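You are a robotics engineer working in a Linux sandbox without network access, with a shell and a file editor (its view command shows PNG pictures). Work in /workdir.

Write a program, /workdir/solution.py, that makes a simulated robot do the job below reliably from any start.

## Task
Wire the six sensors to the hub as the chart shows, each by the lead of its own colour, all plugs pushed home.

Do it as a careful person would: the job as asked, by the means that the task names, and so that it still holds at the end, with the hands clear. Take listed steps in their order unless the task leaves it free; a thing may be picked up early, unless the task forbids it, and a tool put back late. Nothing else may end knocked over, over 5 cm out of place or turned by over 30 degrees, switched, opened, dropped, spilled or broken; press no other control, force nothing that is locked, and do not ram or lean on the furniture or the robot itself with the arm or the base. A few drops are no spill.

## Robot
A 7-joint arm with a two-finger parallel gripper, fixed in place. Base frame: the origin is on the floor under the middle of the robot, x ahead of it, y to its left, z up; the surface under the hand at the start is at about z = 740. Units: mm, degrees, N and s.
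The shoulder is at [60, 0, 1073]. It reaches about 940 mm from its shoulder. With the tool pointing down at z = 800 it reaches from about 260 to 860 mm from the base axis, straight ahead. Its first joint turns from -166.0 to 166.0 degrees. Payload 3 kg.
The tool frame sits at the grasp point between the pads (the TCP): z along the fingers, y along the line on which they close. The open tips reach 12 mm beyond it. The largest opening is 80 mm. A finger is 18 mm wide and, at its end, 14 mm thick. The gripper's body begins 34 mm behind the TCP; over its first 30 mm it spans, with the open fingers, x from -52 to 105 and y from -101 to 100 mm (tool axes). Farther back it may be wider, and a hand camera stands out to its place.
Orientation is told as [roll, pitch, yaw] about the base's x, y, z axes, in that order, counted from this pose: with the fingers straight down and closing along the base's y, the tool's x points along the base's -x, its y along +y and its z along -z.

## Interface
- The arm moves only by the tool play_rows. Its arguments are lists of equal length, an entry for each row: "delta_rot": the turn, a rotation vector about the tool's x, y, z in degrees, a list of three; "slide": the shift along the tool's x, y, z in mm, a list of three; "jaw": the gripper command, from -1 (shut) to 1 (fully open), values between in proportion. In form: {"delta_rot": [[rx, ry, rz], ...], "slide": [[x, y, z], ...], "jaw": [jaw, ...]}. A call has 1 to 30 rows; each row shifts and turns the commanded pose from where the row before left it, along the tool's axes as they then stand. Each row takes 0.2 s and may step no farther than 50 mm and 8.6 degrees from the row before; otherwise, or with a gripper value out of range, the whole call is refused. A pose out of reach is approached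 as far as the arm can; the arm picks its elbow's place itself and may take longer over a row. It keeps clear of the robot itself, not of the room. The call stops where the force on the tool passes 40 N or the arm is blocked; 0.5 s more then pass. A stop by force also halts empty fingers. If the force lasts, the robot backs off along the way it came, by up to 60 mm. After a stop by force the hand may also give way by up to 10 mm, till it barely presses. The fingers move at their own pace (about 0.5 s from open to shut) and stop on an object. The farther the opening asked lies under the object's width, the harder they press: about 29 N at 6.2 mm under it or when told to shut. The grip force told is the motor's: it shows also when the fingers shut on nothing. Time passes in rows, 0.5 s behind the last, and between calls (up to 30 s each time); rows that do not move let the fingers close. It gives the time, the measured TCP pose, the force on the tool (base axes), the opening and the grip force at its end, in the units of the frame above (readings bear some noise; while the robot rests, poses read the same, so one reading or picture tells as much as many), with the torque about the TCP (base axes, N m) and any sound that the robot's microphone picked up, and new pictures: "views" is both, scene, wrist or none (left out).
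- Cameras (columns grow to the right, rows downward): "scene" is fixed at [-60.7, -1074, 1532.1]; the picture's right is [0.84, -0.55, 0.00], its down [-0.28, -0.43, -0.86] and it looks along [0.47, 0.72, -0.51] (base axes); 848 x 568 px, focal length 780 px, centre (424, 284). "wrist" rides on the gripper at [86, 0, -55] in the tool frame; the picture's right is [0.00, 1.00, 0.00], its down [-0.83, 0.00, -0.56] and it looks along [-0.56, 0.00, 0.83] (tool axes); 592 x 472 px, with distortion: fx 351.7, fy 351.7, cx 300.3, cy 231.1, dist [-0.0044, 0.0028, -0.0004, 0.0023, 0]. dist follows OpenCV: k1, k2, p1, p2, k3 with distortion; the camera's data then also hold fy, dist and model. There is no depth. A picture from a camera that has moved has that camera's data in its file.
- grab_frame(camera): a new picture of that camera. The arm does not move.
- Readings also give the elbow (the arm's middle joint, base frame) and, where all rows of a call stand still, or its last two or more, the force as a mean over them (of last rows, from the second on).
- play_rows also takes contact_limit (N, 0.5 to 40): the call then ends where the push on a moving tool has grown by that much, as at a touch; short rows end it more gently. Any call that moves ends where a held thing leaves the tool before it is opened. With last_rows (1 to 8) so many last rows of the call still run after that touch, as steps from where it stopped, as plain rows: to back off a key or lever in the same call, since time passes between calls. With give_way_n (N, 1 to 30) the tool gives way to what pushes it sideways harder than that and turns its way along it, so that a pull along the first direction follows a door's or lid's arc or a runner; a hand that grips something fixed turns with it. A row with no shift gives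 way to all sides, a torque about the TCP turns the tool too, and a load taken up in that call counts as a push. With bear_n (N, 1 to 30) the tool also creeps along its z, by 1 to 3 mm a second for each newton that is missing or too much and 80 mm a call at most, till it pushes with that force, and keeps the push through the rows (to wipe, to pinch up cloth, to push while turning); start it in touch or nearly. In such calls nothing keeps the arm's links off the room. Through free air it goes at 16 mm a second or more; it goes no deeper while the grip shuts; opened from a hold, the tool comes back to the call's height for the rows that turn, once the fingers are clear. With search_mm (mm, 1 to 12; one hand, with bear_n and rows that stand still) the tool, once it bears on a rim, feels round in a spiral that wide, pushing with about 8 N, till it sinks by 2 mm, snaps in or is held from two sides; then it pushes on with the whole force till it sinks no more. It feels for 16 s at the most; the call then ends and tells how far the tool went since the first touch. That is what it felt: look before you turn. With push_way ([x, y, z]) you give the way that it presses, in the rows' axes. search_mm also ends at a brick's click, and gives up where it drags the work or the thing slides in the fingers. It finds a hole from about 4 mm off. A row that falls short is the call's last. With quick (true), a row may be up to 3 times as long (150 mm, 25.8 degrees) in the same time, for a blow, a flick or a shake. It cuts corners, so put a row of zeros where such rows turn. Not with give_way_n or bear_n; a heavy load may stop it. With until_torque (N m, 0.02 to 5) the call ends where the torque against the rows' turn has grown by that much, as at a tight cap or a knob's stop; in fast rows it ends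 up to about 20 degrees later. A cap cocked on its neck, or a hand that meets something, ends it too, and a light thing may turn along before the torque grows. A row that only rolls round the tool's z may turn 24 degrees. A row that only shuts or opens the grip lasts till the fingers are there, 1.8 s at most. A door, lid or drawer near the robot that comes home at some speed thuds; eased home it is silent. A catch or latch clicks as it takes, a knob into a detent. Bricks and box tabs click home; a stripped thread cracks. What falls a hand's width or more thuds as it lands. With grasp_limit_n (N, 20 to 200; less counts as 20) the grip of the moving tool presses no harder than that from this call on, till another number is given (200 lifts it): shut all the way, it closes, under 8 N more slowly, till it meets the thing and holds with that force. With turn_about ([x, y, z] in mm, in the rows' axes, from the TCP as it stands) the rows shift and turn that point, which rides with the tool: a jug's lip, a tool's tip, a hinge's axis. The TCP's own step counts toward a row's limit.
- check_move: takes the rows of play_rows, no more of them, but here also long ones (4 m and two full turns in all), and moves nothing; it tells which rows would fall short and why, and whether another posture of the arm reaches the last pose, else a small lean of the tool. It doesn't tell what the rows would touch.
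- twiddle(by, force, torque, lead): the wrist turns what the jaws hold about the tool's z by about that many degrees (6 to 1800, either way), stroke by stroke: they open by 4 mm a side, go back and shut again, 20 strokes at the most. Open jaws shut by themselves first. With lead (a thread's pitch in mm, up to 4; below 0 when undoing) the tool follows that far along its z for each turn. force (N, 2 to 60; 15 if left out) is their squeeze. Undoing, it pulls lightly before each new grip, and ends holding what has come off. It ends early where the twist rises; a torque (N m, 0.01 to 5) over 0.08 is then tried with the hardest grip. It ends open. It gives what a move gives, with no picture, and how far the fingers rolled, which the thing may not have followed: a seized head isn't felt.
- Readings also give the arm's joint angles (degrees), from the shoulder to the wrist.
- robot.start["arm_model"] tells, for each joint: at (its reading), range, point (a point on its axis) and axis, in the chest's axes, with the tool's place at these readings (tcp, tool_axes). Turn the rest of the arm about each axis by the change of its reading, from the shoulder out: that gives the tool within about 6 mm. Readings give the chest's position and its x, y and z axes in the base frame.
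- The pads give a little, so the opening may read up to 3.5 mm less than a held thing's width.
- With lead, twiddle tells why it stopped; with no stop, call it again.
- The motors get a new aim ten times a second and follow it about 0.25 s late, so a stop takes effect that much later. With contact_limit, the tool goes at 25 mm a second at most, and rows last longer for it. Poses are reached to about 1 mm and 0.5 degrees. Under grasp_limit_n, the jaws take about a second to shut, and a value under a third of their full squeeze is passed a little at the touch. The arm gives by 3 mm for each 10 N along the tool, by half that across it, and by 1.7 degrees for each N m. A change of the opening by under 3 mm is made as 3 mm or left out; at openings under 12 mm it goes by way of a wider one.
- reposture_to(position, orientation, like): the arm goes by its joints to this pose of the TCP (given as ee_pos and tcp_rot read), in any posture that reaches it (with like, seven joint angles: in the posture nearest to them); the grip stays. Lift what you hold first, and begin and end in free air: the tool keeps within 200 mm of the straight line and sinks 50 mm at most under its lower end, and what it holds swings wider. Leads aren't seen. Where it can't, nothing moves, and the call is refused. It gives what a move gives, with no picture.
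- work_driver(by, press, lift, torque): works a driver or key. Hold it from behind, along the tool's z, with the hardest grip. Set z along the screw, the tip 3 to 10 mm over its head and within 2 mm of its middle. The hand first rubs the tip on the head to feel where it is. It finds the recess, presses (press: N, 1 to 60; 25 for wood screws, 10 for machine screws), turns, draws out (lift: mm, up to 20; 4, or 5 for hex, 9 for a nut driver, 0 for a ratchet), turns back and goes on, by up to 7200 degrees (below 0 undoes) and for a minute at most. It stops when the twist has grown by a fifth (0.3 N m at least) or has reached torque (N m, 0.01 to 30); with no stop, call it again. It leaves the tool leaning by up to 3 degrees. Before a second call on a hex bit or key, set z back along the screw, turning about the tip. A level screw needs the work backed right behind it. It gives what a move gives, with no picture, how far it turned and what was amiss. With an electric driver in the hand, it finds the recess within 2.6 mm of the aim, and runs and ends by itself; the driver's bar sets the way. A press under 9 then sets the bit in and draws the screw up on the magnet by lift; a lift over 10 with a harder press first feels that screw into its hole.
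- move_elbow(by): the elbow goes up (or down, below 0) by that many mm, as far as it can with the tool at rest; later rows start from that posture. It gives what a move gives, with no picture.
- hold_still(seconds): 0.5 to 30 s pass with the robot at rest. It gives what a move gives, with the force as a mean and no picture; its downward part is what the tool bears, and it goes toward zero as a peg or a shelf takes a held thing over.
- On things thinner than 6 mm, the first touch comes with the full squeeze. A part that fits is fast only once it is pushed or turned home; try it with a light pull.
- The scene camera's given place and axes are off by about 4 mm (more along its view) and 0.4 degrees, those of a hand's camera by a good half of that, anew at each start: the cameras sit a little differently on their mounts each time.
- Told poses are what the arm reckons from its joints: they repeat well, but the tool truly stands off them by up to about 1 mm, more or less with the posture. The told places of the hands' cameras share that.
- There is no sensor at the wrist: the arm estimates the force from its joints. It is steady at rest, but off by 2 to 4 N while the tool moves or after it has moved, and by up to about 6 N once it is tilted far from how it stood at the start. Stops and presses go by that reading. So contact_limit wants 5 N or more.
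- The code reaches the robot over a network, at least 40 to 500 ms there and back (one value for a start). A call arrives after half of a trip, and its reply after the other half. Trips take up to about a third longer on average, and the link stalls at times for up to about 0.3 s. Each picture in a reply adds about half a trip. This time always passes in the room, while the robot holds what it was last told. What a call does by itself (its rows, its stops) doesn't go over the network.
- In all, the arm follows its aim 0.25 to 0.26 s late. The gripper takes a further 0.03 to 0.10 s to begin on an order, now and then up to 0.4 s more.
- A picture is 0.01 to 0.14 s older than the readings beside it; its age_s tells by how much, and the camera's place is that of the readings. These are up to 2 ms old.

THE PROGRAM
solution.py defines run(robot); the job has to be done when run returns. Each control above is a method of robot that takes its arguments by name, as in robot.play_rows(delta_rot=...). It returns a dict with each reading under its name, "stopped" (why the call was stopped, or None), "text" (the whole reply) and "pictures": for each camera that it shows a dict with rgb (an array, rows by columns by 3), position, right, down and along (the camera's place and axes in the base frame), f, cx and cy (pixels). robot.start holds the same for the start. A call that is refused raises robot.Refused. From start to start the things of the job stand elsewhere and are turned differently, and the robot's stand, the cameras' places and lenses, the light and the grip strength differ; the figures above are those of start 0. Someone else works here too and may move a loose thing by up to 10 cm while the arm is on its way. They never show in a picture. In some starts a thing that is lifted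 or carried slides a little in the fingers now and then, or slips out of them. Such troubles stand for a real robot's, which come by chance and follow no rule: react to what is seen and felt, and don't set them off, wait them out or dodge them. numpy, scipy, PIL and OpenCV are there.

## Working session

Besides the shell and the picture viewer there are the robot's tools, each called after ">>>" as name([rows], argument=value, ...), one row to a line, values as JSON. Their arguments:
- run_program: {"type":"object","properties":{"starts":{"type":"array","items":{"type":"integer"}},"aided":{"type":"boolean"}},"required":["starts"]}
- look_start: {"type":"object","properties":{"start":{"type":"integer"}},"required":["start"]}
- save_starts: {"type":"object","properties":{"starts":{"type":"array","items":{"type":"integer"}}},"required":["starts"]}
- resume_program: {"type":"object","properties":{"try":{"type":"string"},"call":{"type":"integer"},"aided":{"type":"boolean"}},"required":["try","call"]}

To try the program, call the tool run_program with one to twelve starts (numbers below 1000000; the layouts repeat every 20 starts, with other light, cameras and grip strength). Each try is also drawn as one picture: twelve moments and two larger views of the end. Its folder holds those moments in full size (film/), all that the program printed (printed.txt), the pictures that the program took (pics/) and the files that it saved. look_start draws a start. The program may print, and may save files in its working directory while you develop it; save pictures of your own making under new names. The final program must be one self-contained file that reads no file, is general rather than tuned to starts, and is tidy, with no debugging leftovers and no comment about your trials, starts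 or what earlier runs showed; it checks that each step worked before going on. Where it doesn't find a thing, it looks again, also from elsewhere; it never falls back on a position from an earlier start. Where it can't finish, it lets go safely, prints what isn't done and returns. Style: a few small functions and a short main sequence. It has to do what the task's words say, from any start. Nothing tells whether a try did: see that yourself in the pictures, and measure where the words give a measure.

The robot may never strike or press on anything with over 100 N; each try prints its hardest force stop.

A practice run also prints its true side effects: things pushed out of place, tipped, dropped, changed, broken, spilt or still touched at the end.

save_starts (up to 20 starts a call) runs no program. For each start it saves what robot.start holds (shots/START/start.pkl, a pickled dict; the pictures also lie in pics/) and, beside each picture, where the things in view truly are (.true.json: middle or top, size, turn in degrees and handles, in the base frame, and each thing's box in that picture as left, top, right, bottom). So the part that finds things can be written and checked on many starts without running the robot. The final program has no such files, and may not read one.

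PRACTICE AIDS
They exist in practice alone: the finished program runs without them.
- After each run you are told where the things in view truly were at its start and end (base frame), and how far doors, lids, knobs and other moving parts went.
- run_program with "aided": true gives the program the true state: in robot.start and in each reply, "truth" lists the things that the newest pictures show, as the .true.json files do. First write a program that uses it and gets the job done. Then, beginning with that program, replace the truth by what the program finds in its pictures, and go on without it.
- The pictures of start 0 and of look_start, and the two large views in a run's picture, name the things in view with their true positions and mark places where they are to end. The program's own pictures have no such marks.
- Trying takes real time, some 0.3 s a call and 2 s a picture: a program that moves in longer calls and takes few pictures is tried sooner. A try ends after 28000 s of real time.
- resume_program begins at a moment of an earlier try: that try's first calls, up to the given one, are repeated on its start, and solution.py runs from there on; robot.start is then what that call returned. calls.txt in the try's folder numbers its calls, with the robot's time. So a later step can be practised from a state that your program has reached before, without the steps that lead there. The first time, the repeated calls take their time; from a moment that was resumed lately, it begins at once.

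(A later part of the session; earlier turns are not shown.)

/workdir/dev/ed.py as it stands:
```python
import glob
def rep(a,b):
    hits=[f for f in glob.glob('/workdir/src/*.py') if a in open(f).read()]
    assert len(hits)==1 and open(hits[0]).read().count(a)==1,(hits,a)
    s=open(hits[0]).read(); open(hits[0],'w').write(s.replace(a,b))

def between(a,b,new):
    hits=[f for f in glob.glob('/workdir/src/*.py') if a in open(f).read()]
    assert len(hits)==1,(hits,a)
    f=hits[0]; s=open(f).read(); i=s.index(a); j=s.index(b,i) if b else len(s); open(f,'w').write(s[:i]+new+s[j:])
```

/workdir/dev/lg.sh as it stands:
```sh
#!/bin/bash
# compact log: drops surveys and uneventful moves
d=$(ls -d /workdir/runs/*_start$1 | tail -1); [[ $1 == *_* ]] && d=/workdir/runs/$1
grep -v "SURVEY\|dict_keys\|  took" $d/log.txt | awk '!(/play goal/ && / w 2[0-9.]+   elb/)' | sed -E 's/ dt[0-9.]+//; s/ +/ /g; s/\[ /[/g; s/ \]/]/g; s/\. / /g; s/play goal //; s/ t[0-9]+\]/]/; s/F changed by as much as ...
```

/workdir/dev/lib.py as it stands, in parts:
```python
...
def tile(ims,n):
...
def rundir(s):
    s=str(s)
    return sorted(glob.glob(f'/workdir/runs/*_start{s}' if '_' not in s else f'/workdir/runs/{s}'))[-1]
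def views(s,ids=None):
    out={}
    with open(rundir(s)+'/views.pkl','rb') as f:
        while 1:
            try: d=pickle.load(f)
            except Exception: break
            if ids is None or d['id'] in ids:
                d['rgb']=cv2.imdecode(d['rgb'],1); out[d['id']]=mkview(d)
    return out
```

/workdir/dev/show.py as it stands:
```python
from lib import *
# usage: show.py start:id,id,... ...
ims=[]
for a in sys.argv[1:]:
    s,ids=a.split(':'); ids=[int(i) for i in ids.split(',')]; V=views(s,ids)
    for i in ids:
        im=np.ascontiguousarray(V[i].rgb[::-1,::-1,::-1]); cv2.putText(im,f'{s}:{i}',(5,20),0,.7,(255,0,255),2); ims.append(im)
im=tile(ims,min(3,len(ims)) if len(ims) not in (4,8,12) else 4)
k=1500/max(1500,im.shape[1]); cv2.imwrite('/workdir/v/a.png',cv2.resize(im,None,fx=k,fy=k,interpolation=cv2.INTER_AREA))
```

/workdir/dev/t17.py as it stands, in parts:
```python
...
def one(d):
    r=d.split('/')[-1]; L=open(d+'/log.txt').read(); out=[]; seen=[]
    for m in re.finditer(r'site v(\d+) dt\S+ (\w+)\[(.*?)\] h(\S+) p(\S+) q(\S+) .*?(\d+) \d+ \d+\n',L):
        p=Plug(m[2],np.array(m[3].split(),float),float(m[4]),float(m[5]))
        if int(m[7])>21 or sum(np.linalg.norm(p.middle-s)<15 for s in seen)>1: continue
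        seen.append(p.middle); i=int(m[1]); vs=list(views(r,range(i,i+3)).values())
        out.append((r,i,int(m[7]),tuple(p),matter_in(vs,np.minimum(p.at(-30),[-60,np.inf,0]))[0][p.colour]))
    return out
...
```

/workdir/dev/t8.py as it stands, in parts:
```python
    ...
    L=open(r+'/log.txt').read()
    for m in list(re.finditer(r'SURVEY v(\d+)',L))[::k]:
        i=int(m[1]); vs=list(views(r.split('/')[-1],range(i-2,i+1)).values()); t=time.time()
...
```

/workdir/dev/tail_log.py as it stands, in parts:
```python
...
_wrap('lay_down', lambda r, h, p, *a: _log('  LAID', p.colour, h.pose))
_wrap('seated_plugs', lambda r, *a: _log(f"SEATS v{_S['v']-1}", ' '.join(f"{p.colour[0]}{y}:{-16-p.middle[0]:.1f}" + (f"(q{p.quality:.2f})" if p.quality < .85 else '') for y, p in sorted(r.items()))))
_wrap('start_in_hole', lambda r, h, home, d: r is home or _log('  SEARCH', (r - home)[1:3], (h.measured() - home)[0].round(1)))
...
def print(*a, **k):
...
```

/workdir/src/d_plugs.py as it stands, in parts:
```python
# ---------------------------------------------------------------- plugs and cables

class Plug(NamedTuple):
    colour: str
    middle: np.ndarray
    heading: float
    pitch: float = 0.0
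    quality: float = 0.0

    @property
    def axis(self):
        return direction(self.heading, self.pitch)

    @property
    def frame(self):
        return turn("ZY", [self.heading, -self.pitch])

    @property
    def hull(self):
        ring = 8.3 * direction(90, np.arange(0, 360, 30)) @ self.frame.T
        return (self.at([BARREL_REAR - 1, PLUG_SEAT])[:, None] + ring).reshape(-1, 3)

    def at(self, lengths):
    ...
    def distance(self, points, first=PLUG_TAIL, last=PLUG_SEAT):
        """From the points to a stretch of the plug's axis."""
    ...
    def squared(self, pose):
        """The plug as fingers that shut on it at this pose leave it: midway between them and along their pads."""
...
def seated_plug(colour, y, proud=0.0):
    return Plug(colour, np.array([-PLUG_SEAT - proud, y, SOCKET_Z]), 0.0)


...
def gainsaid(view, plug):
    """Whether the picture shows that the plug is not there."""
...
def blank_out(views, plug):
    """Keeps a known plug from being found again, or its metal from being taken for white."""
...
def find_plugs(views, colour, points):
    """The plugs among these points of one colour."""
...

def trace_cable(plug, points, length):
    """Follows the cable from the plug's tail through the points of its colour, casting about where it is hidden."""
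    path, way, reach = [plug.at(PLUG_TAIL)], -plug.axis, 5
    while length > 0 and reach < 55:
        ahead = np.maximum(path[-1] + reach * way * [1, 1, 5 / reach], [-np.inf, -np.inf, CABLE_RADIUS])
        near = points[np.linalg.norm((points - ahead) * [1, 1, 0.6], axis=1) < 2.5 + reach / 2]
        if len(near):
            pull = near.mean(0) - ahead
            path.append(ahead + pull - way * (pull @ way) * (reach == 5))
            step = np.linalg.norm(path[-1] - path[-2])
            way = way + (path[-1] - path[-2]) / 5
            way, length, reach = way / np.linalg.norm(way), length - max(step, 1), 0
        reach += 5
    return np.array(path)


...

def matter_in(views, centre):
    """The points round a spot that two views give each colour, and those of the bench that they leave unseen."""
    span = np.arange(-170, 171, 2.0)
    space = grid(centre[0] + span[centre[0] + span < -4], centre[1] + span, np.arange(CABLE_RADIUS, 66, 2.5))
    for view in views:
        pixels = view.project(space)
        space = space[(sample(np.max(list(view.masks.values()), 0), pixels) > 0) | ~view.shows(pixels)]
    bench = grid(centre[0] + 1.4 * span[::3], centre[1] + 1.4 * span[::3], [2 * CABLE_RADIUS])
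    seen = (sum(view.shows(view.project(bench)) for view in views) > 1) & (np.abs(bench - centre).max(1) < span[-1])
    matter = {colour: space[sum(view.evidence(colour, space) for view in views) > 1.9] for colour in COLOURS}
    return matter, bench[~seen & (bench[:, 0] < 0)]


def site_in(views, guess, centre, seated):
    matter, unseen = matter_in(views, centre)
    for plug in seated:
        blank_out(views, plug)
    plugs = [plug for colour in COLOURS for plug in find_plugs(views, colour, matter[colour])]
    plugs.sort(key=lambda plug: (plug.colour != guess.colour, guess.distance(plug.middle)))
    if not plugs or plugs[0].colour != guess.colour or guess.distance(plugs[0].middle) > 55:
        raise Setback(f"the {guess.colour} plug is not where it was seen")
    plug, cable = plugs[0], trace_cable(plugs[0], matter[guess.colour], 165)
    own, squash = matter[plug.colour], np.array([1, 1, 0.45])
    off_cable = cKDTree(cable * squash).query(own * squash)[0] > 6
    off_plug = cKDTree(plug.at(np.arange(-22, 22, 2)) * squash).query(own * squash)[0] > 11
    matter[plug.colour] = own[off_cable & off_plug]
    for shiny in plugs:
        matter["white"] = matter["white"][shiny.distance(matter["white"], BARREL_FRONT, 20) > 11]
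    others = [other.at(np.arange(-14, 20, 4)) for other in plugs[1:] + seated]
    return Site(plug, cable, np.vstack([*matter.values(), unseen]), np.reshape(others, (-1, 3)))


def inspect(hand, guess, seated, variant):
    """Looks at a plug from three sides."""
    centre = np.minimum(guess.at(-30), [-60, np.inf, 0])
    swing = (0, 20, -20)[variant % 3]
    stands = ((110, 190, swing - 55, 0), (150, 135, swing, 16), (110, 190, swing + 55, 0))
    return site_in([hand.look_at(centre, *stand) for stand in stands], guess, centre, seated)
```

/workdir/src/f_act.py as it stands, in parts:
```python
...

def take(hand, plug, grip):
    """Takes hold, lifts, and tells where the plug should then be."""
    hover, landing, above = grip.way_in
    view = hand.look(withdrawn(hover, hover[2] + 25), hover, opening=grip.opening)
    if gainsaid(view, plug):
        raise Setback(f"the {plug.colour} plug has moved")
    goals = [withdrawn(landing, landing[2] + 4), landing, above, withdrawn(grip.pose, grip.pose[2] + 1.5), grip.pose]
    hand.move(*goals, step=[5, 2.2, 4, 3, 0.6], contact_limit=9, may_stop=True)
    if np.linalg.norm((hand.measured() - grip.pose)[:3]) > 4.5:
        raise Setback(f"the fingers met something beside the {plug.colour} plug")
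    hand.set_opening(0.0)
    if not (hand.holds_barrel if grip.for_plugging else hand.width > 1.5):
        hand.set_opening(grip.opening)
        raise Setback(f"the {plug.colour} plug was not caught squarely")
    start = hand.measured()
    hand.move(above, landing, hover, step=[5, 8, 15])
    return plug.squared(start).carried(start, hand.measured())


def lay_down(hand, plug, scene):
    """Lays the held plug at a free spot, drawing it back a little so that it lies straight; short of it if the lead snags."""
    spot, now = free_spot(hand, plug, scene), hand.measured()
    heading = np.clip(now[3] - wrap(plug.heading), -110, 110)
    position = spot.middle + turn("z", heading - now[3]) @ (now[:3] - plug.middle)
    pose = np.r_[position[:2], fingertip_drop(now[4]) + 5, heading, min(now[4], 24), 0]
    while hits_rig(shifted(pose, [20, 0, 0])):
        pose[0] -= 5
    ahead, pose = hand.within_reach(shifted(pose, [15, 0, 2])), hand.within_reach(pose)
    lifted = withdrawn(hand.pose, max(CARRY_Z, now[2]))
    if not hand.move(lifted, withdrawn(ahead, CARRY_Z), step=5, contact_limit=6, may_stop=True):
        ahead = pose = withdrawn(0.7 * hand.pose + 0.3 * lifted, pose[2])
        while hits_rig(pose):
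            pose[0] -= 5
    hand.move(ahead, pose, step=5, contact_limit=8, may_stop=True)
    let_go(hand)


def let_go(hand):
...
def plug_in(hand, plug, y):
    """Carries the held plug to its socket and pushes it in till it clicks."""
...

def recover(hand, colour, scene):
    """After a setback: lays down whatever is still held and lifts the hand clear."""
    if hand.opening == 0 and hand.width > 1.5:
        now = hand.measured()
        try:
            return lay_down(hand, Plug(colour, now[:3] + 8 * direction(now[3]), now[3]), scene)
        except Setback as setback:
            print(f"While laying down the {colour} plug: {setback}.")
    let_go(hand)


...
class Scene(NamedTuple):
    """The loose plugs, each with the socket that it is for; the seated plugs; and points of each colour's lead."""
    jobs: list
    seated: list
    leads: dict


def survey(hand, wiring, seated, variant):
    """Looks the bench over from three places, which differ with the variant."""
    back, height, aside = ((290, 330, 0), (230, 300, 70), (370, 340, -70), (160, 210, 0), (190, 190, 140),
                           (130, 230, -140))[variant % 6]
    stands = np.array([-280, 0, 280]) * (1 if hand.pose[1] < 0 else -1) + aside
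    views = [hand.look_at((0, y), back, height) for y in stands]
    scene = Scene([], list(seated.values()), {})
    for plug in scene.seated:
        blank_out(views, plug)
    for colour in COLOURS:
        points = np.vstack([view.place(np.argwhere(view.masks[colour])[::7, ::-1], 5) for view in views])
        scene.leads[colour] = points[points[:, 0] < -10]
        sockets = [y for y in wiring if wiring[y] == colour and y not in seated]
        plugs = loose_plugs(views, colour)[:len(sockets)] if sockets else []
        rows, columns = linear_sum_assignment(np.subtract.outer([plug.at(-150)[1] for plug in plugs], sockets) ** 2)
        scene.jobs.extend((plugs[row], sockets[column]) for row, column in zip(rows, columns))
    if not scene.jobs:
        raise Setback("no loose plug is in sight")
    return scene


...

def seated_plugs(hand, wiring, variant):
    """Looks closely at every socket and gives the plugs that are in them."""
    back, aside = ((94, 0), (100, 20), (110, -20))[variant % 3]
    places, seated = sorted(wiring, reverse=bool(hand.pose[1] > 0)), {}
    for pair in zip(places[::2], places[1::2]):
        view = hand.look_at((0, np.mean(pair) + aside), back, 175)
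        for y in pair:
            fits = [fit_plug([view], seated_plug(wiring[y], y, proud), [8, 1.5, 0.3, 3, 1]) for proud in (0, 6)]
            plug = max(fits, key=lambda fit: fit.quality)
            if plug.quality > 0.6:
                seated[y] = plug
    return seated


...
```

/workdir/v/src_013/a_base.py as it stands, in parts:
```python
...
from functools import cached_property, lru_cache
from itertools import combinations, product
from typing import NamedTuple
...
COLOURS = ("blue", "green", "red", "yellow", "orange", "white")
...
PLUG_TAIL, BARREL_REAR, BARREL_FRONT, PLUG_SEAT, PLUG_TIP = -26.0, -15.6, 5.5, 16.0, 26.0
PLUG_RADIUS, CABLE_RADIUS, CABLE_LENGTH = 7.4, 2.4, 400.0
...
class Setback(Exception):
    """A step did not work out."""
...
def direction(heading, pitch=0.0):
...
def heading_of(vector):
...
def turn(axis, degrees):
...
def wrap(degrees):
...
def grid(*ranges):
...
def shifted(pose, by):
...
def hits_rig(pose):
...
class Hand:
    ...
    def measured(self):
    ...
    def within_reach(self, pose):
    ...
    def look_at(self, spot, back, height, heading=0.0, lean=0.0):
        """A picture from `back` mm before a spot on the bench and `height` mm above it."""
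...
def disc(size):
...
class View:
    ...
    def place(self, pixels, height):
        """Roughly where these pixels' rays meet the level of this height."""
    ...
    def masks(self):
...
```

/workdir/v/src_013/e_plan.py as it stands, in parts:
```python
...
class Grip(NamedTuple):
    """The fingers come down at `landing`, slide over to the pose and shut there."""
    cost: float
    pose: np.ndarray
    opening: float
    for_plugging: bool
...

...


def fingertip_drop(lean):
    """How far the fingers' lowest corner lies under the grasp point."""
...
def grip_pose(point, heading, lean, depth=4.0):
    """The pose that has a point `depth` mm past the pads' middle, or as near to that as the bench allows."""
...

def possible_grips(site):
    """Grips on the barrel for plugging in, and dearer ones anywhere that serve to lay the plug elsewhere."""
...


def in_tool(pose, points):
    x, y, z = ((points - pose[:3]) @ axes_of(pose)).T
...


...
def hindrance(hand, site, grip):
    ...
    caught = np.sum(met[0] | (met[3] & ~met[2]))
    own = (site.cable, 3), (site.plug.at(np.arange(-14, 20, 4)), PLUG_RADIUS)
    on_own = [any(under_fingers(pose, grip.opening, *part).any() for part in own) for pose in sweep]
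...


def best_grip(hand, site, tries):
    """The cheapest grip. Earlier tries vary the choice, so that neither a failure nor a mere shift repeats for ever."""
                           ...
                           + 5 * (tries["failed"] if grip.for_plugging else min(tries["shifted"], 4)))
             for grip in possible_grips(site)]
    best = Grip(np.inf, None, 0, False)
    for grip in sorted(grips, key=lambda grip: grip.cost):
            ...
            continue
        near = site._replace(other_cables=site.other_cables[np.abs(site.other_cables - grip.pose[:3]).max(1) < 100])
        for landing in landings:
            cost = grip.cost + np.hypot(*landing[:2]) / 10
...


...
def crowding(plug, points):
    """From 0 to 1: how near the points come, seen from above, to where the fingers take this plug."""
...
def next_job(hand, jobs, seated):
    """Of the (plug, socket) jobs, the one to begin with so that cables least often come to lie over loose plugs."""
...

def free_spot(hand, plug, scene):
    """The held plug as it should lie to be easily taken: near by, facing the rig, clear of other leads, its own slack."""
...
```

View /workdir/v/a.png

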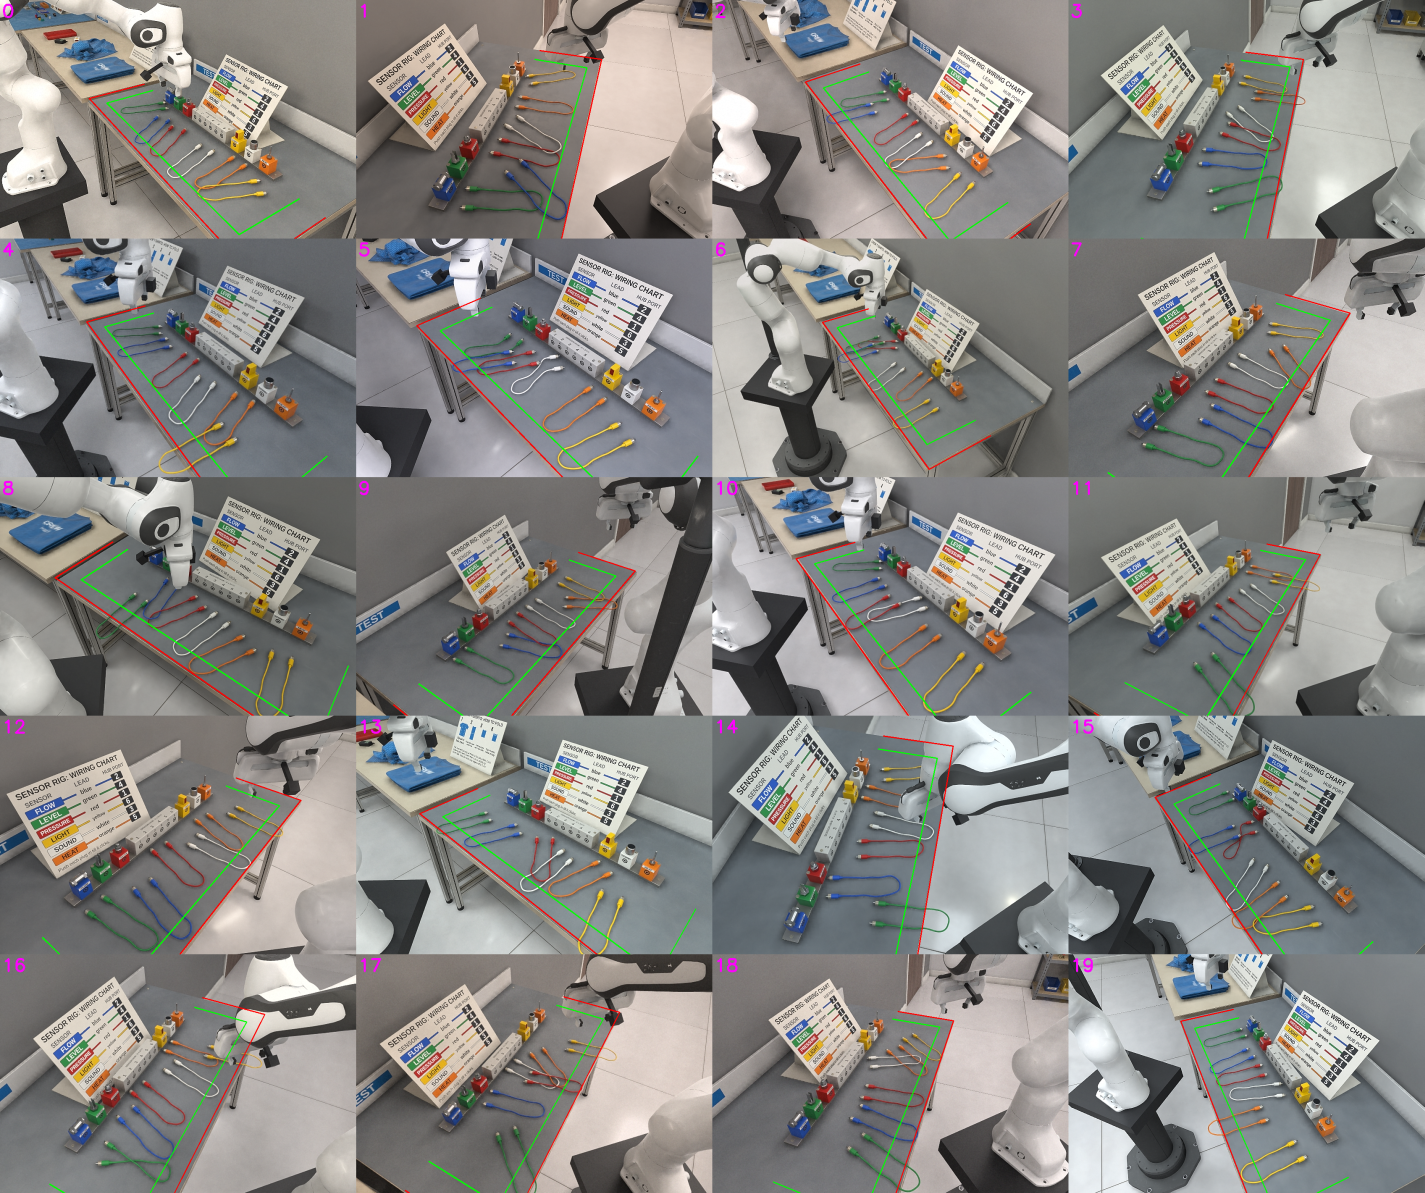

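```bash
cd /workdir && cat > dev/t20.py <<'E'
from lib import *
import re
from itertools import permutations
ims=[]
for s in [1,2,4,5,6,8,9,10,11,13,16,17,18,0,3,7,12,14,15,19]:
    r=[x for x in sorted(glob.glob(f'/workdir/runs/*_start{s}')) if glob.glob(x+'/views.pkl')][-1].split('/')[-1]
    i=int(re.search(r'SURVEY v(\d+)',open(rundir(r)+'/log.txt').read())[1]); V=views(r,range(i-2,i+1)).values(); C=Counter(); best=(0,list(V)[0],np.array([[200,300]]))
    for v in V:
        for lo in COLOURS:
            gaps=cv2.morphologyEx(v.masks[lo],cv2.MORPH_BLACKHAT,disc(15))
            for up in COLOURS:
                px=np.argwhere(gaps&cv2.morphologyEx(v.masks[up],cv2.MORPH_OPEN,disc(3))); px=px[v.place(px[:,::-1],5)[:,0]<-30]; C[up,lo]+=len(px)
                if len(px)>best[0]: best=(len(px),v,px)
    t=' '.join(f'{u[0]}/{l[0]}:{n}' for (u,l),n in C.items() if n); print(s,t)
    c=np.clip(np.median(best[2],0).astype(int),[90,90],[382,502]); im=cv2.resize(best[1].rgb[c[0]-90:c[0]+90,c[1]-90:c[1]+90][::-1,::-1,::-1],(300,300),interpolation=cv2.INTER_CUBIC); cv2.putText(im,str(s),(5,25),0,.9,(255,0,255),2); ims.append(im)
cv2.imwrite('/workdir/v/a.png',tile(ims[:15],5))
E
python3 dev/t20.py
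```

```text
1 b/g:24 w/r:22
2 w/o:2 o/w:6
4 y/o:43
5 b/r:32
6 r/g:7 r/y:8 r/o:10
8 b/r:19
9 b/r:2 o/y:3 y/o:5
10 w/r:8 r/w:7
11 o/y:7 y/o:41
13 w/r:1 r/w:29
16 y/o:51
17 o/r:11 w/r:5 r/o:50 w/o:10 o/w:1
18 w/o:14 o/w:11
0 o/y:24 y/o:10
3 r/w:12
7 w/g:8
12 
14 
15 o/y:40 y/o:1
19 
```

View /workdir/v/a.png

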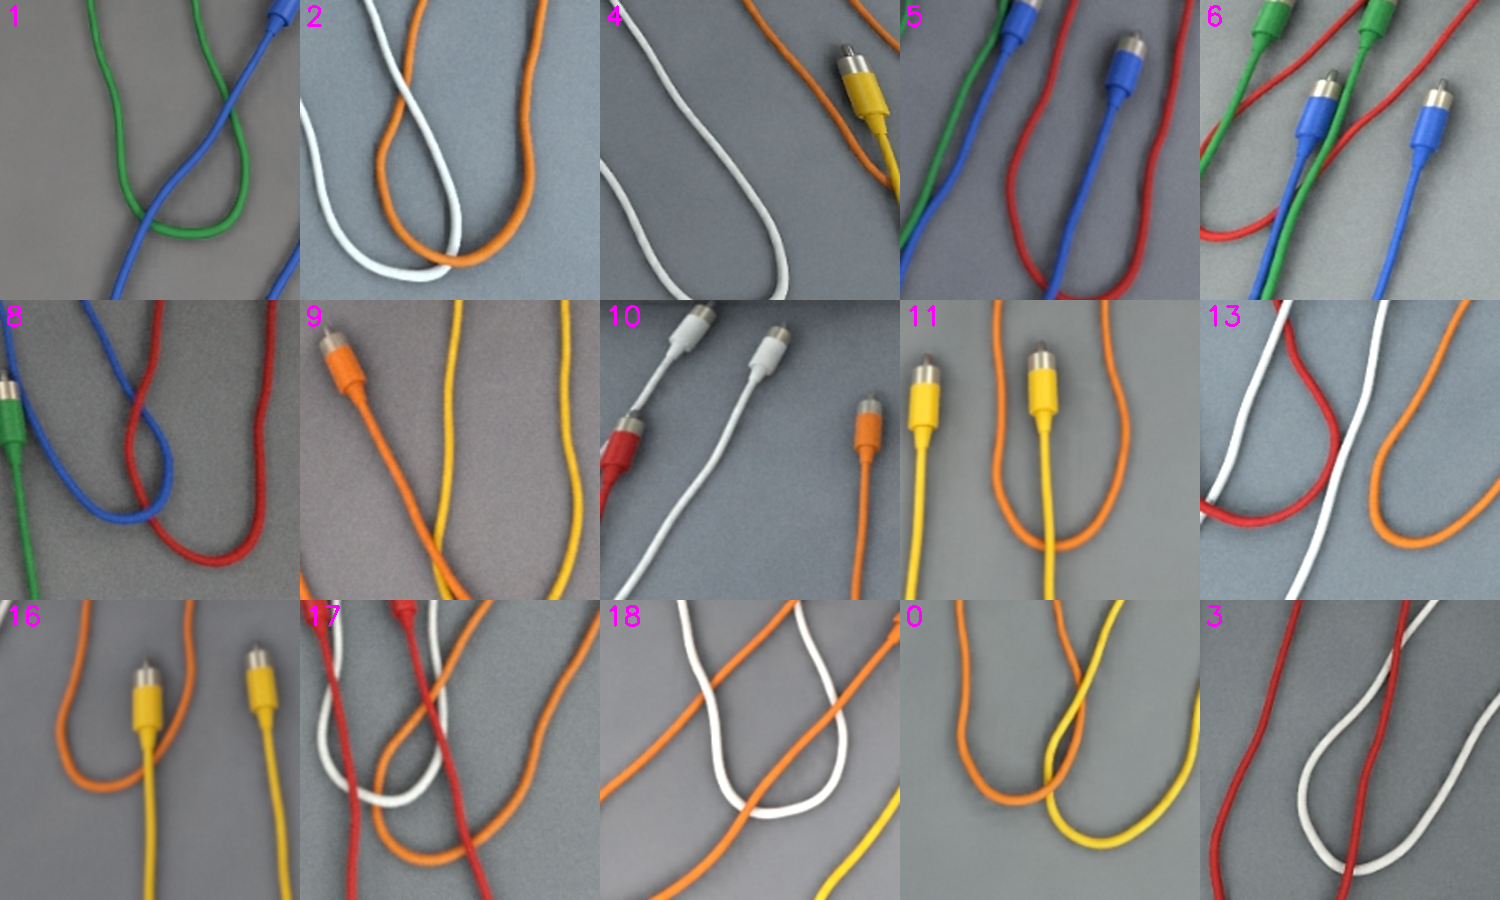

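```bash
cd /workdir && cat > dev/e1.py <<'E'
from ed import *
between('def trace_cable','def matter_in','''def away_from(line, points, margin):
    """The points that are clear of a line of points. Heights count for less, being less sure."""
    squash = np.array([1, 1, 0.45])
    return points[cKDTree(line * squash).query(points * squash)[0] > margin]


def lengths_along(line):
    return np.r_[0, np.cumsum(np.linalg.norm(np.diff(line, axis=0), axis=1))]


def trace_cable(plug, points, length):
    """Follows the cable from the plug's tail through the points of its colour; past a kink or a gap, to the next new ones."""
    path, way = [plug.at(PLUG_TAIL)], -plug.axis
    while lengths_along(path)[-1] < length:
        ahead = path[-1] + 5 * way
        near = points[np.linalg.norm((points - ahead) * [1, 1, 0.6], axis=1) < 5]
        if len(near):
            path.append(near.mean(0) - way * ((near.mean(0) - ahead) @ way))
        else:
            fresh = away_from(path, away_from(plug.spine, points, 11), 7)
            gaps = np.linalg.norm(fresh - ahead, axis=1)
            if np.sum(gaps < 40) < 8:
                break
            path.append(fresh[np.linalg.norm(fresh - fresh[np.argsort(gaps)[4]], axis=1) < 5].mean(0))
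        way = way + (path[-1] - path[-2]) / (5 if len(near) else 2)
        way /= np.linalg.norm(way)
    return np.array(path)


class Site(NamedTuple):
    """A plug, its cable's course from `hidden` mm behind it on, and points of the other cables and plugs around."""
    plug: Plug
    cable: np.ndarray
    hidden: float
    other_cables: np.ndarray
    other_plugs: np.ndarray


''')
rep('''    @property
    def hull(self):''','''    @property
    def spine(self):
        return self.at(np.arange(-14, 20, 4))

    @property
    def hull(self):''')
between('def site_in',None,'''def site_in(views, guess, centre, seated):
    """The site of a loose plug; or, if the guess is a seated one, of its lead's other end as far as that can be followed."""
    matter, unseen = matter_in(views, centre)
    for plug in seated:
        blank_out(views, plug)
    plugs = [plug for colour in COLOURS for plug in find_plugs(views, colour, matter[colour])]
    plugs.sort(key=lambda plug: (plug.colour != guess.colour, guess.distance(plug.middle)))
    for shiny in plugs + seated:
        matter["white"] = matter["white"][shiny.distance(matter["white"], BARREL_FRONT, 20) > 11]
    if guess.is_seated:
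        course = trace_cable(guess, matter[guess.colour], CABLE_LENGTH - 20)
        plug, cable, hidden = guess, course[lengths_along(course) > 170][::-1], CABLE_LENGTH - lengths_along(course)[-1]
        plugs.append(guess)
    elif plugs and plugs[0].colour == guess.colour and guess.distance(plugs[0].middle) < 55:
        plug = plugs.pop(0)
        cable, hidden = trace_cable(plug, matter[plug.colour], 165), 0.0
    else:
        raise Setback(f"the {guess.colour} plug is not where it was seen")
    matter[plug.colour] = away_from(plug.at(np.arange(-22, 22, 2)), away_from(cable, matter[plug.colour], 6), 11)
    others = np.reshape([other.spine for other in plugs + seated], (-1, 3))
    return Site(plug, cable, hidden, np.vstack([*matter.values(), unseen]), others)


def inspect(hand, guess, scene, variant):
    """Looks from three sides at a loose plug, or at the lead of a seated one."""
    centre = np.minimum(guess.at(-30), [-60, np.inf, 0])
    if guess.is_seated:
        centre[:2] = -100, centre[1] + np.clip(np.median(np.r_[0, scene.leads[guess.colour][:, 1] - centre[1]]), -100, 100)
    swing, rise = (0, 20, -20)[variant % 3], 50 * guess.is_seated
    stands = ((110, 190 + rise, swing - 55, 0), (150, 135 + rise, swing, 16), (110, 190 + rise, swing + 55, 0))
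    return site_in([hand.look_at(centre, *stand) for stand in stands], guess, centre, scene.seated)


''')
rep("        plugs.append(guess)\n","")
rep('''    quality: float = 0.0

''','''    quality: float = 0.0
    is_seated: bool = False

''')
rep("SOCKET_Z]), 0.0)","SOCKET_Z]), 0.0, is_seated=True)")

rep('''    """The fingers come down at `landing`, slide over to the pose and shut there."""
    cost: float
''','''    """The fingers come down at `landing`, slide over to the pose and shut there. `plug` is as if its cable ran straight."""
    cost: float
    plug: Plug
''')
between('def possible_grips','def in_tool','''def plugging_grips(plug):
    """Grips on the barrel that let the plug be pushed in."""
    for length, skew, lean, opening, aside, depth in product(
            (-4, -7, -1), (0, 10, -10, 20, -20), (19, 24), (28, 22), (0, 3, -3), (4, 7.5)):
        if (opening > 25 or not aside) and (depth < 5 or plug.middle[2] > 9):
            point = plug.at(length) + aside * direction(plug.heading + 90)
            cost = abs(length + 4) / 4 + (skew / 10) ** 2 + (lean - 19) / 4 + (28 - opening + abs(aside) + depth - 4) / 8
            yield Grip(cost, plug, grip_pose(point, plug.heading + skew, lean + plug.pitch, depth),
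                       opening + 0.33 * abs(skew), True)


def shifting_grips(site):
    """Grips anywhere on the plug or its cable, which serve to lay the plug elsewhere."""
    holds = [(site.plug, length, 25, abs(length + 4) / 10) for length in (-4, -17, 9) if not site.plug.is_seated]
    behind = lengths_along(site.cable) + site.hidden - PLUG_TAIL
    for index in range(3, len(site.cable) - 1, 2):
        heading = heading_of(site.cable[index - 1] - site.cable[index + 1])
        straight = Plug(site.plug.colour, site.cable[index] + behind[index] * direction(heading), heading)
        if behind[index + 1] - behind[index - 1] < 14:
            holds.append((straight, -behind[index], 16, behind[index] / 20))
    for (plug, length, opening, cost), skew, flip, lean in product(holds, (0, 25, -25, 45, -45), (0, 180), (6, -8, 20)):
        yield Grip(12 + cost + abs(skew) / 12 + flip / 90 + abs(lean) / 14, plug,
                   grip_pose(plug.at(length), wrap(plug.heading + skew + flip), lean), opening + 0.4 * abs(skew), False)


''')
rep("(site.plug.at(np.arange(-14, 20, 4)), PLUG_RADIUS)","(site.plug.spine, PLUG_RADIUS)")
rep("             for grip in possible_grips(site)]\n    best = Grip(np.inf, None, 0, False)","             for grip in chain(shifting_grips(site), () if site.plug.is_seated else plugging_grips(site.plug))]\n    best = Grip(np.inf, None, None, 0, False)")
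rep("import combinations, product","import chain, combinations, product")
between('def free_spot',None,'''def free_spot(hand, plug, site, scene, least):
    """The held plug as it should lie to be easily taken: facing the rig, clear of the rest, its lead slack.

    It is to move by `least` mm. One that is held from far behind only trails after the fingers.
    """
    others = np.vstack([site.other_plugs, site.own_lead, *(scene.leads[other] for other in COLOURS if other != plug.colour)])
    others = others[np.abs(others[:, 1] - hand.pose[1]) < 260]
    anchors = [end.at(PLUG_TAIL) for end in scene.seated if end.colour == plug.colour]
    behind = np.linalg.norm(plug.middle - hand.pose[:3])
    source = site.cable[0] if site.plug.is_seated else site.plug.middle

    def lying(hold):
        heading = np.clip(heading_of(source - hold), -50, 50) * np.interp(behind, [70, 120], [0, 1])
        return Plug(plug.colour, hold + behind * direction(heading), heading)

    def cost(hold):
        spot, drawn = lying(hold), np.linalg.norm(hold - source) + site.hidden - behind
        span = max((np.linalg.norm(hold - anchor) for anchor in anchors), default=0)
        poses = (grip_pose(spot.at(ahead - behind), spot.heading, lean) for ahead, lean in ((25, 12), (-25, 20)))
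        return (150 * crowding(spot, others) + np.linalg.norm(spot.middle - source) / 2 + 4 * max(least - drawn, 0)
                + 3 * max(spot.middle[0] + 80, 0) + 12 * max(span - 0.76 * (CABLE_LENGTH - PLUG_TAIL - behind), 0)
                + 1000 * (abs(hold[1]) > 480 or not all(map(hand.reaches, poses))))

    return lying(min(grid(np.arange(-200 - min(behind, 90), -69, 10), hand.pose[1] + np.arange(-170, 171, 10),
                          [PLUG_RADIUS]), key=cost))


''')
rep('''    hidden: float
    other_cables''','''    hidden: float
    own_lead: np.ndarray
    other_cables''')
rep('"""A plug, its cable\'s course from `hidden` mm behind it on, and points of the other cables and plugs around."""','"""A plug; its cable\'s course from `hidden` mm behind it on; and points of the rest of its lead and of all else around."""')
rep("Site(plug, cable, hidden, np","Site(plug, cable, hidden, matter[plug.colour][::4], np")
rep('''def take(hand, plug, grip):
    """Takes hold, lifts, and tells where the plug should then be."""
    hover, landing, above = grip.way_in''','''def take(hand, plug, grip):
    """Takes hold, lifts, and tells where the plug should then be."""
    hover, landing, above = grip.way_in''')
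rep("    if gainsaid(view, plug):","    if gainsaid(view, plug) and not plug.is_seated:")
rep("return plug.squared(start)","return grip.plug.squared(start)")
between('def lay_down','    lifted = withdrawn','''def lay_down(hand, plug, spot):
    """Lays the held plug at the spot, drawing it back a little so that it lies straight; short of it if the lead snags."""
    now = hand.measured()
    heading = np.clip(now[3] + wrap(spot.heading - plug.heading), -110, 110)
    position = spot.middle + turn("z", spot.heading - plug.heading) @ (now[:3] - plug.middle)
    pose = np.r_[position[:2], fingertip_drop(now[4]) + 5, heading, min(now[4], 24), 0]
    while hits_rig(shifted(pose, [20, 0, 0])):
        pose[0] -= 5
    ahead, pose = hand.within_reach(shifted(pose, 15 * spot.axis + [0, 0, 2])), hand.within_reach(pose)
''')
between('def recover','# ------','''def recover(hand, site, scene):
    """After a setback: lays down whatever is still held and lifts the hand clear."""
    if hand.opening == 0 and hand.width > 1.5:
        now = hand.measured()
        plug = Plug(site.plug.colour, now[:3] + 8 * direction(now[3]), now[3])
        try:
            return lay_down(hand, plug, free_spot(hand, plug, site._replace(plug=plug, hidden=0.0), scene, 0))
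        except Setback as setback:
            print(f"While laying down the {plug.colour} plug: {setback}.")
    let_go(hand)


''')
between('    if not scene.jobs:','def seated_plugs','''    if variant and not scene.jobs:
        scene.jobs.extend((end, y) for end, y in product(scene.seated, wiring) if wiring[y] == end.colour and y not in seated)
    if not scene.jobs:
        raise Setback("no loose plug is in sight")
    return scene


def handle_one(hand, scene, seated, tries):
    """Plugs in one loose plug or, where it cannot be gripped for that, lays it somewhere better."""
    rounds = min(tries[y]["begun"] // 3 for _, y in scene.jobs)
    guess, y = next_job(hand, [job for job in scene.jobs if tries[job[1]]["begun"] // 3 == rounds], scene.seated)
    before = tries[y].copy()
    tries[y].update(["begun", "failed"])
    if before["failed"] % 3 == 2:
        guess = next((end for end in scene.seated if end.colour == guess.colour), guess)
    site = inspect(hand, guess, scene, before["failed"] + before["failed"] // 3)
    grip = best_grip(hand, site, before)
    try:
        plug = take(hand, site.plug, grip)
        if grip.for_plugging:
            plug_in(hand, plug, y)
            seated[y] = seated_plug(plug.colour, y)
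            let_go(hand)
        else:
            lay_down(hand, plug, free_spot(hand, plug, site, scene, 45 + 25 * (before["shifted"] % 3)))
            tries[y]["shifted"] += 1
        tries[y]["failed"] = 0
    except Setback:
        recover(hand, site, scene)
        raise


''')
rep('''    """The loose plugs, each with the socket that it is for; the seated plugs; and points of each colour's lead."""''','''    """(Loose plug, socket) jobs, in which a hidden plug's seated twin stands in for it; the seated plugs; the leads' points."""''')
E
(cd dev; python3 e1.py); python3 dev/t18.py
```

```text
18 708 white 1 21 170 | 18 514 white 2 26 170 | 18 472 orange 3 29 169 | 18 486 orange 3 23 147 | 18 580 orange 3 23 167 | 33 51 red 3 32 170 | 33 64 red 3 31 169 | 33 228 red 3 29 166 | 33 241 red 7 27 166 | 4 99 white 7 31 155 | 18 587 orange 9 29 165 | 9 239 green 9 32 167 | 9 260 green 9 26 170 | 9 253 green 10 32 167 | 18 500 white 11 23 166 | 18 234 orange 13 32 166 | 18 551 white 13 28 170 | 33 37 white 14 23 140 | 16 36 red 15 30 168 | 9 105 yellow 15 28 176 | 18 446 white 16 18 92 | 18 526 white 16 26 165 | 14 128 white 19 17 92 | 9 175 red 19 30 179 | 9 231 red 19 32 170 | 18 185 yellow 20 34 169 | 
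```

View /workdir/v/a.png

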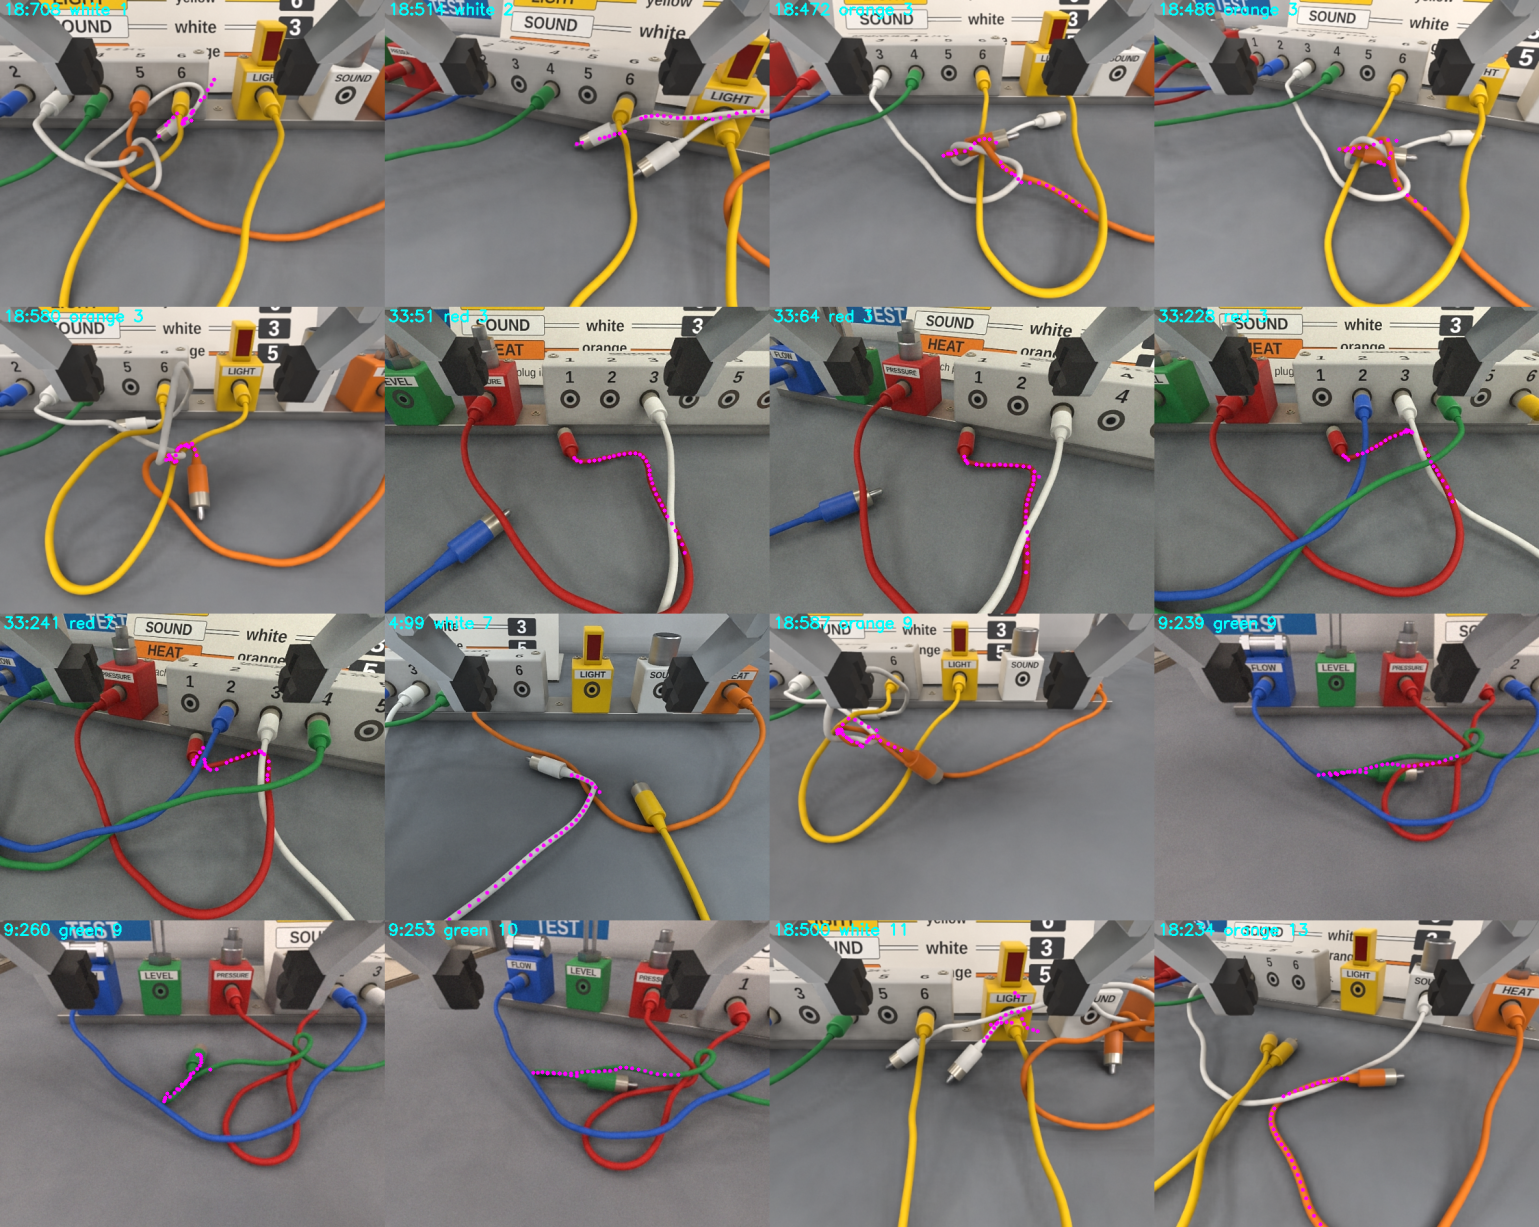

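```bash
cd /workdir && cat > dev/e1.py <<'E'
from ed import *
rep('''        near = site._replace(other_cables=site.other_cables[np.abs(site.other_cables - grip.pose[:3]).max(1) < 100])
''','''        elsewhere = np.abs(site.behind - np.linalg.norm(grip.plug.middle - grip.pose[:3])) > 50
        cables = np.vstack([site.other_cables, site.cable[elsewhere].repeat(12, 0)])
        near = site._replace(other_cables=cables[np.abs(cables - grip.pose[:3]).max(1) < 100])
''')
rep("    behind = lengths_along(site.cable) + site.hidden - PLUG_TAIL\n","    behind = site.behind\n")
rep('''    other_plugs: np.ndarray

''','''    other_plugs: np.ndarray

    @property
    def behind(self):
        """How far along the lead each point of the cable is from the plug's middle."""
        return lengths_along(self.cable) + self.hidden - PLUG_TAIL

''')
E
(cd dev; python3 e1.py); sed -i "s/^_wrap('seated_plugs'/_wrap('free_spot', lambda r, *a: _log(f\"  spot dt{_S['dt']:.1f}\", r.middle[:2], round(r.heading)))\n&/" dev/tail_log.py
for s in 4 7 9 12 14 16 18 19 22 30 33 37; do dev/lg.sh $s 150 | grep -B1 "passed its limit" | grep -v " 12[01]\.\?[0-9]* \|^--\|>>\|UNTW" | sed "s/^/$s /" | head -8; done; dev/lg.sh 22 170 | grep -A7 "held v104"; dev/lg.sh 22 170 | grep -B3 "held v104"; grep SEATS runs/013_start22/log.txt; id=$(grep SEATS runs/013_start22/log.txt | tail -1| sed -E 's/.*SEATS v([0-9]+).*/\1/'); python3 dev/show.py 22:104,$((id-5)),$((id-4)),$((id-3)),$((id-1)),$id
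```

```text
9 [184] SEARCH [1.3 -2.2] -5.4
9 [185] [-14.9 -55.4 42.5 -0 18.8 0.] off [-10.3 -0.3 -1.4 -1.3 -0.7 0.9] F [-5.2 1 0.8] w 14.0 row 11: F passed its limit at 44 N (the read elb 1265 
18 [60] SEARCH [0.2 -0.3] -4.7
18 [61] [-14.5 19.8 48.8 -0 18.8 0.] off [-7.6 -0.1 0.2 -0.2 -1.2 1.5] F [-4.2 1.9 2.1] w 13.9 row 11: F passed its limit at 43 N (the read snap elb 1274
18 [771] SEARCH [1.4 1.] -9.4
18 [772] [-17.4 -93 50.9 0 14.3 0.] off [-13.2 -0.3 -2.2 -0.8 -2.6 -0.8] F [-9.1 0.1 4.5] w 13.4 row 13: F passed its limit at 40 N (the read elb 1272 
33 [564] [16.4 221.1 300 1 -0.2 1.6] off [-1.8 -0.8 -177 0.1 -0.3 -0.1] F [-1.2 -2.2 4.6] w 79.6 row 2: F passed its limit at 40 N (the readi elb 1187 
33 [652] [15.7 220.8 300 0.8 0.1 1.5] off [-0.8 0.2 -177 0.2 -0 -0.1] F [-1.5 -3 6.] w 79.6 row 2: F passed its limit at 40 N (the readi elb 1189 
37 [185] grip cost0.0 [-144.7 39.8 15.2 -40.9 17.5 0.] 28 True [0 0 1.5]
37 [187] [-144.7 39.8 15.2 -40.9 17.5 0.] off [-0 0.5 1.1 0 0.2 0.] F [0.6 -1.3 1.] w 27.7 row 18: F passed its limit at 40 N (the read elb 1270 [71.1, 3
[216] held v104 yellow[-46.4 -94.4 42.4] h0.2 p2.9 q0.82 exp d [0 -0.6 -0.5] h0.2 p0.1 TRUE d[0.1 -1.9 -0.5] h-12 t92 w 13.9
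[218] [-27.9 -95.6 50.2 -0 16.4 0.] off [-0.9 0.1 0.1 0.2 0.1 0.] F [-8.8 0.4 5.1] w 13.9 elb 1184 
[220] [-32.7 -95.7 49.9 0 16.4 0.] off [7.6 -0.4 2.3 1.3 -1.8 0.3] F [-7.3 -0.1 -6.3] w 13.9 elb 1183 
[220] SEARCH [-0.5 1.9] -2.7
[221] [-14.9 -96.1 52.1 -0 16.4 0.] off [-6.1 0.3 0.8 0.3 -0.3 -0.2] F [-29.6 3.6 -0.7] w 13.9 snap elb 1182 
[222] [-21.4 -96.1 52.1 -0 16.4 0.] off [0.2 0.3 0.6 0.2 0.2 -0.3] F [-8 0.5 -5.6] w 13.9 elb 1184 
[222] HOME yellow -95
[227] JOB orange[-94.3 -280 7.4] h-20.2 p-0.0 q0.97 -> -335
[207] JOB yellow[-74.1 -325.7 7.4] h-32.3 p-0.0 q0.96 -> -95
[210] site v100 yellow[-73 -325.1 7.4] h-31.9 p-1.8 q0.97 TRUE d[-0.4 -0.2 0.4] h-33 t90 31 3345 108
[210] grip cost0.0 [-78.4 -321.7 15.1 -31.9 17.2 0.] 28 True [0 0 1.5]
[216] held v104 yellow[-46.4 -94.4 42.4] h0.2 p2.9 q0.82 exp d [0 -0.6 -0.5] h0.2 p0.1 TRUE d[0.1 -1.9 -0.5] h-12 t92 w 13.9
[248 t657] SEATS v118 o-335:-0.8 w-255:-0.6(q0.80) y-175:-0.7 y-95:-0.8 o-57:-0.7 g-19:-0.5 w19:-0.5 b57:-0.9 r95:-1.3 r175:-0.8 g255:-1.0 b335:-0.8
```

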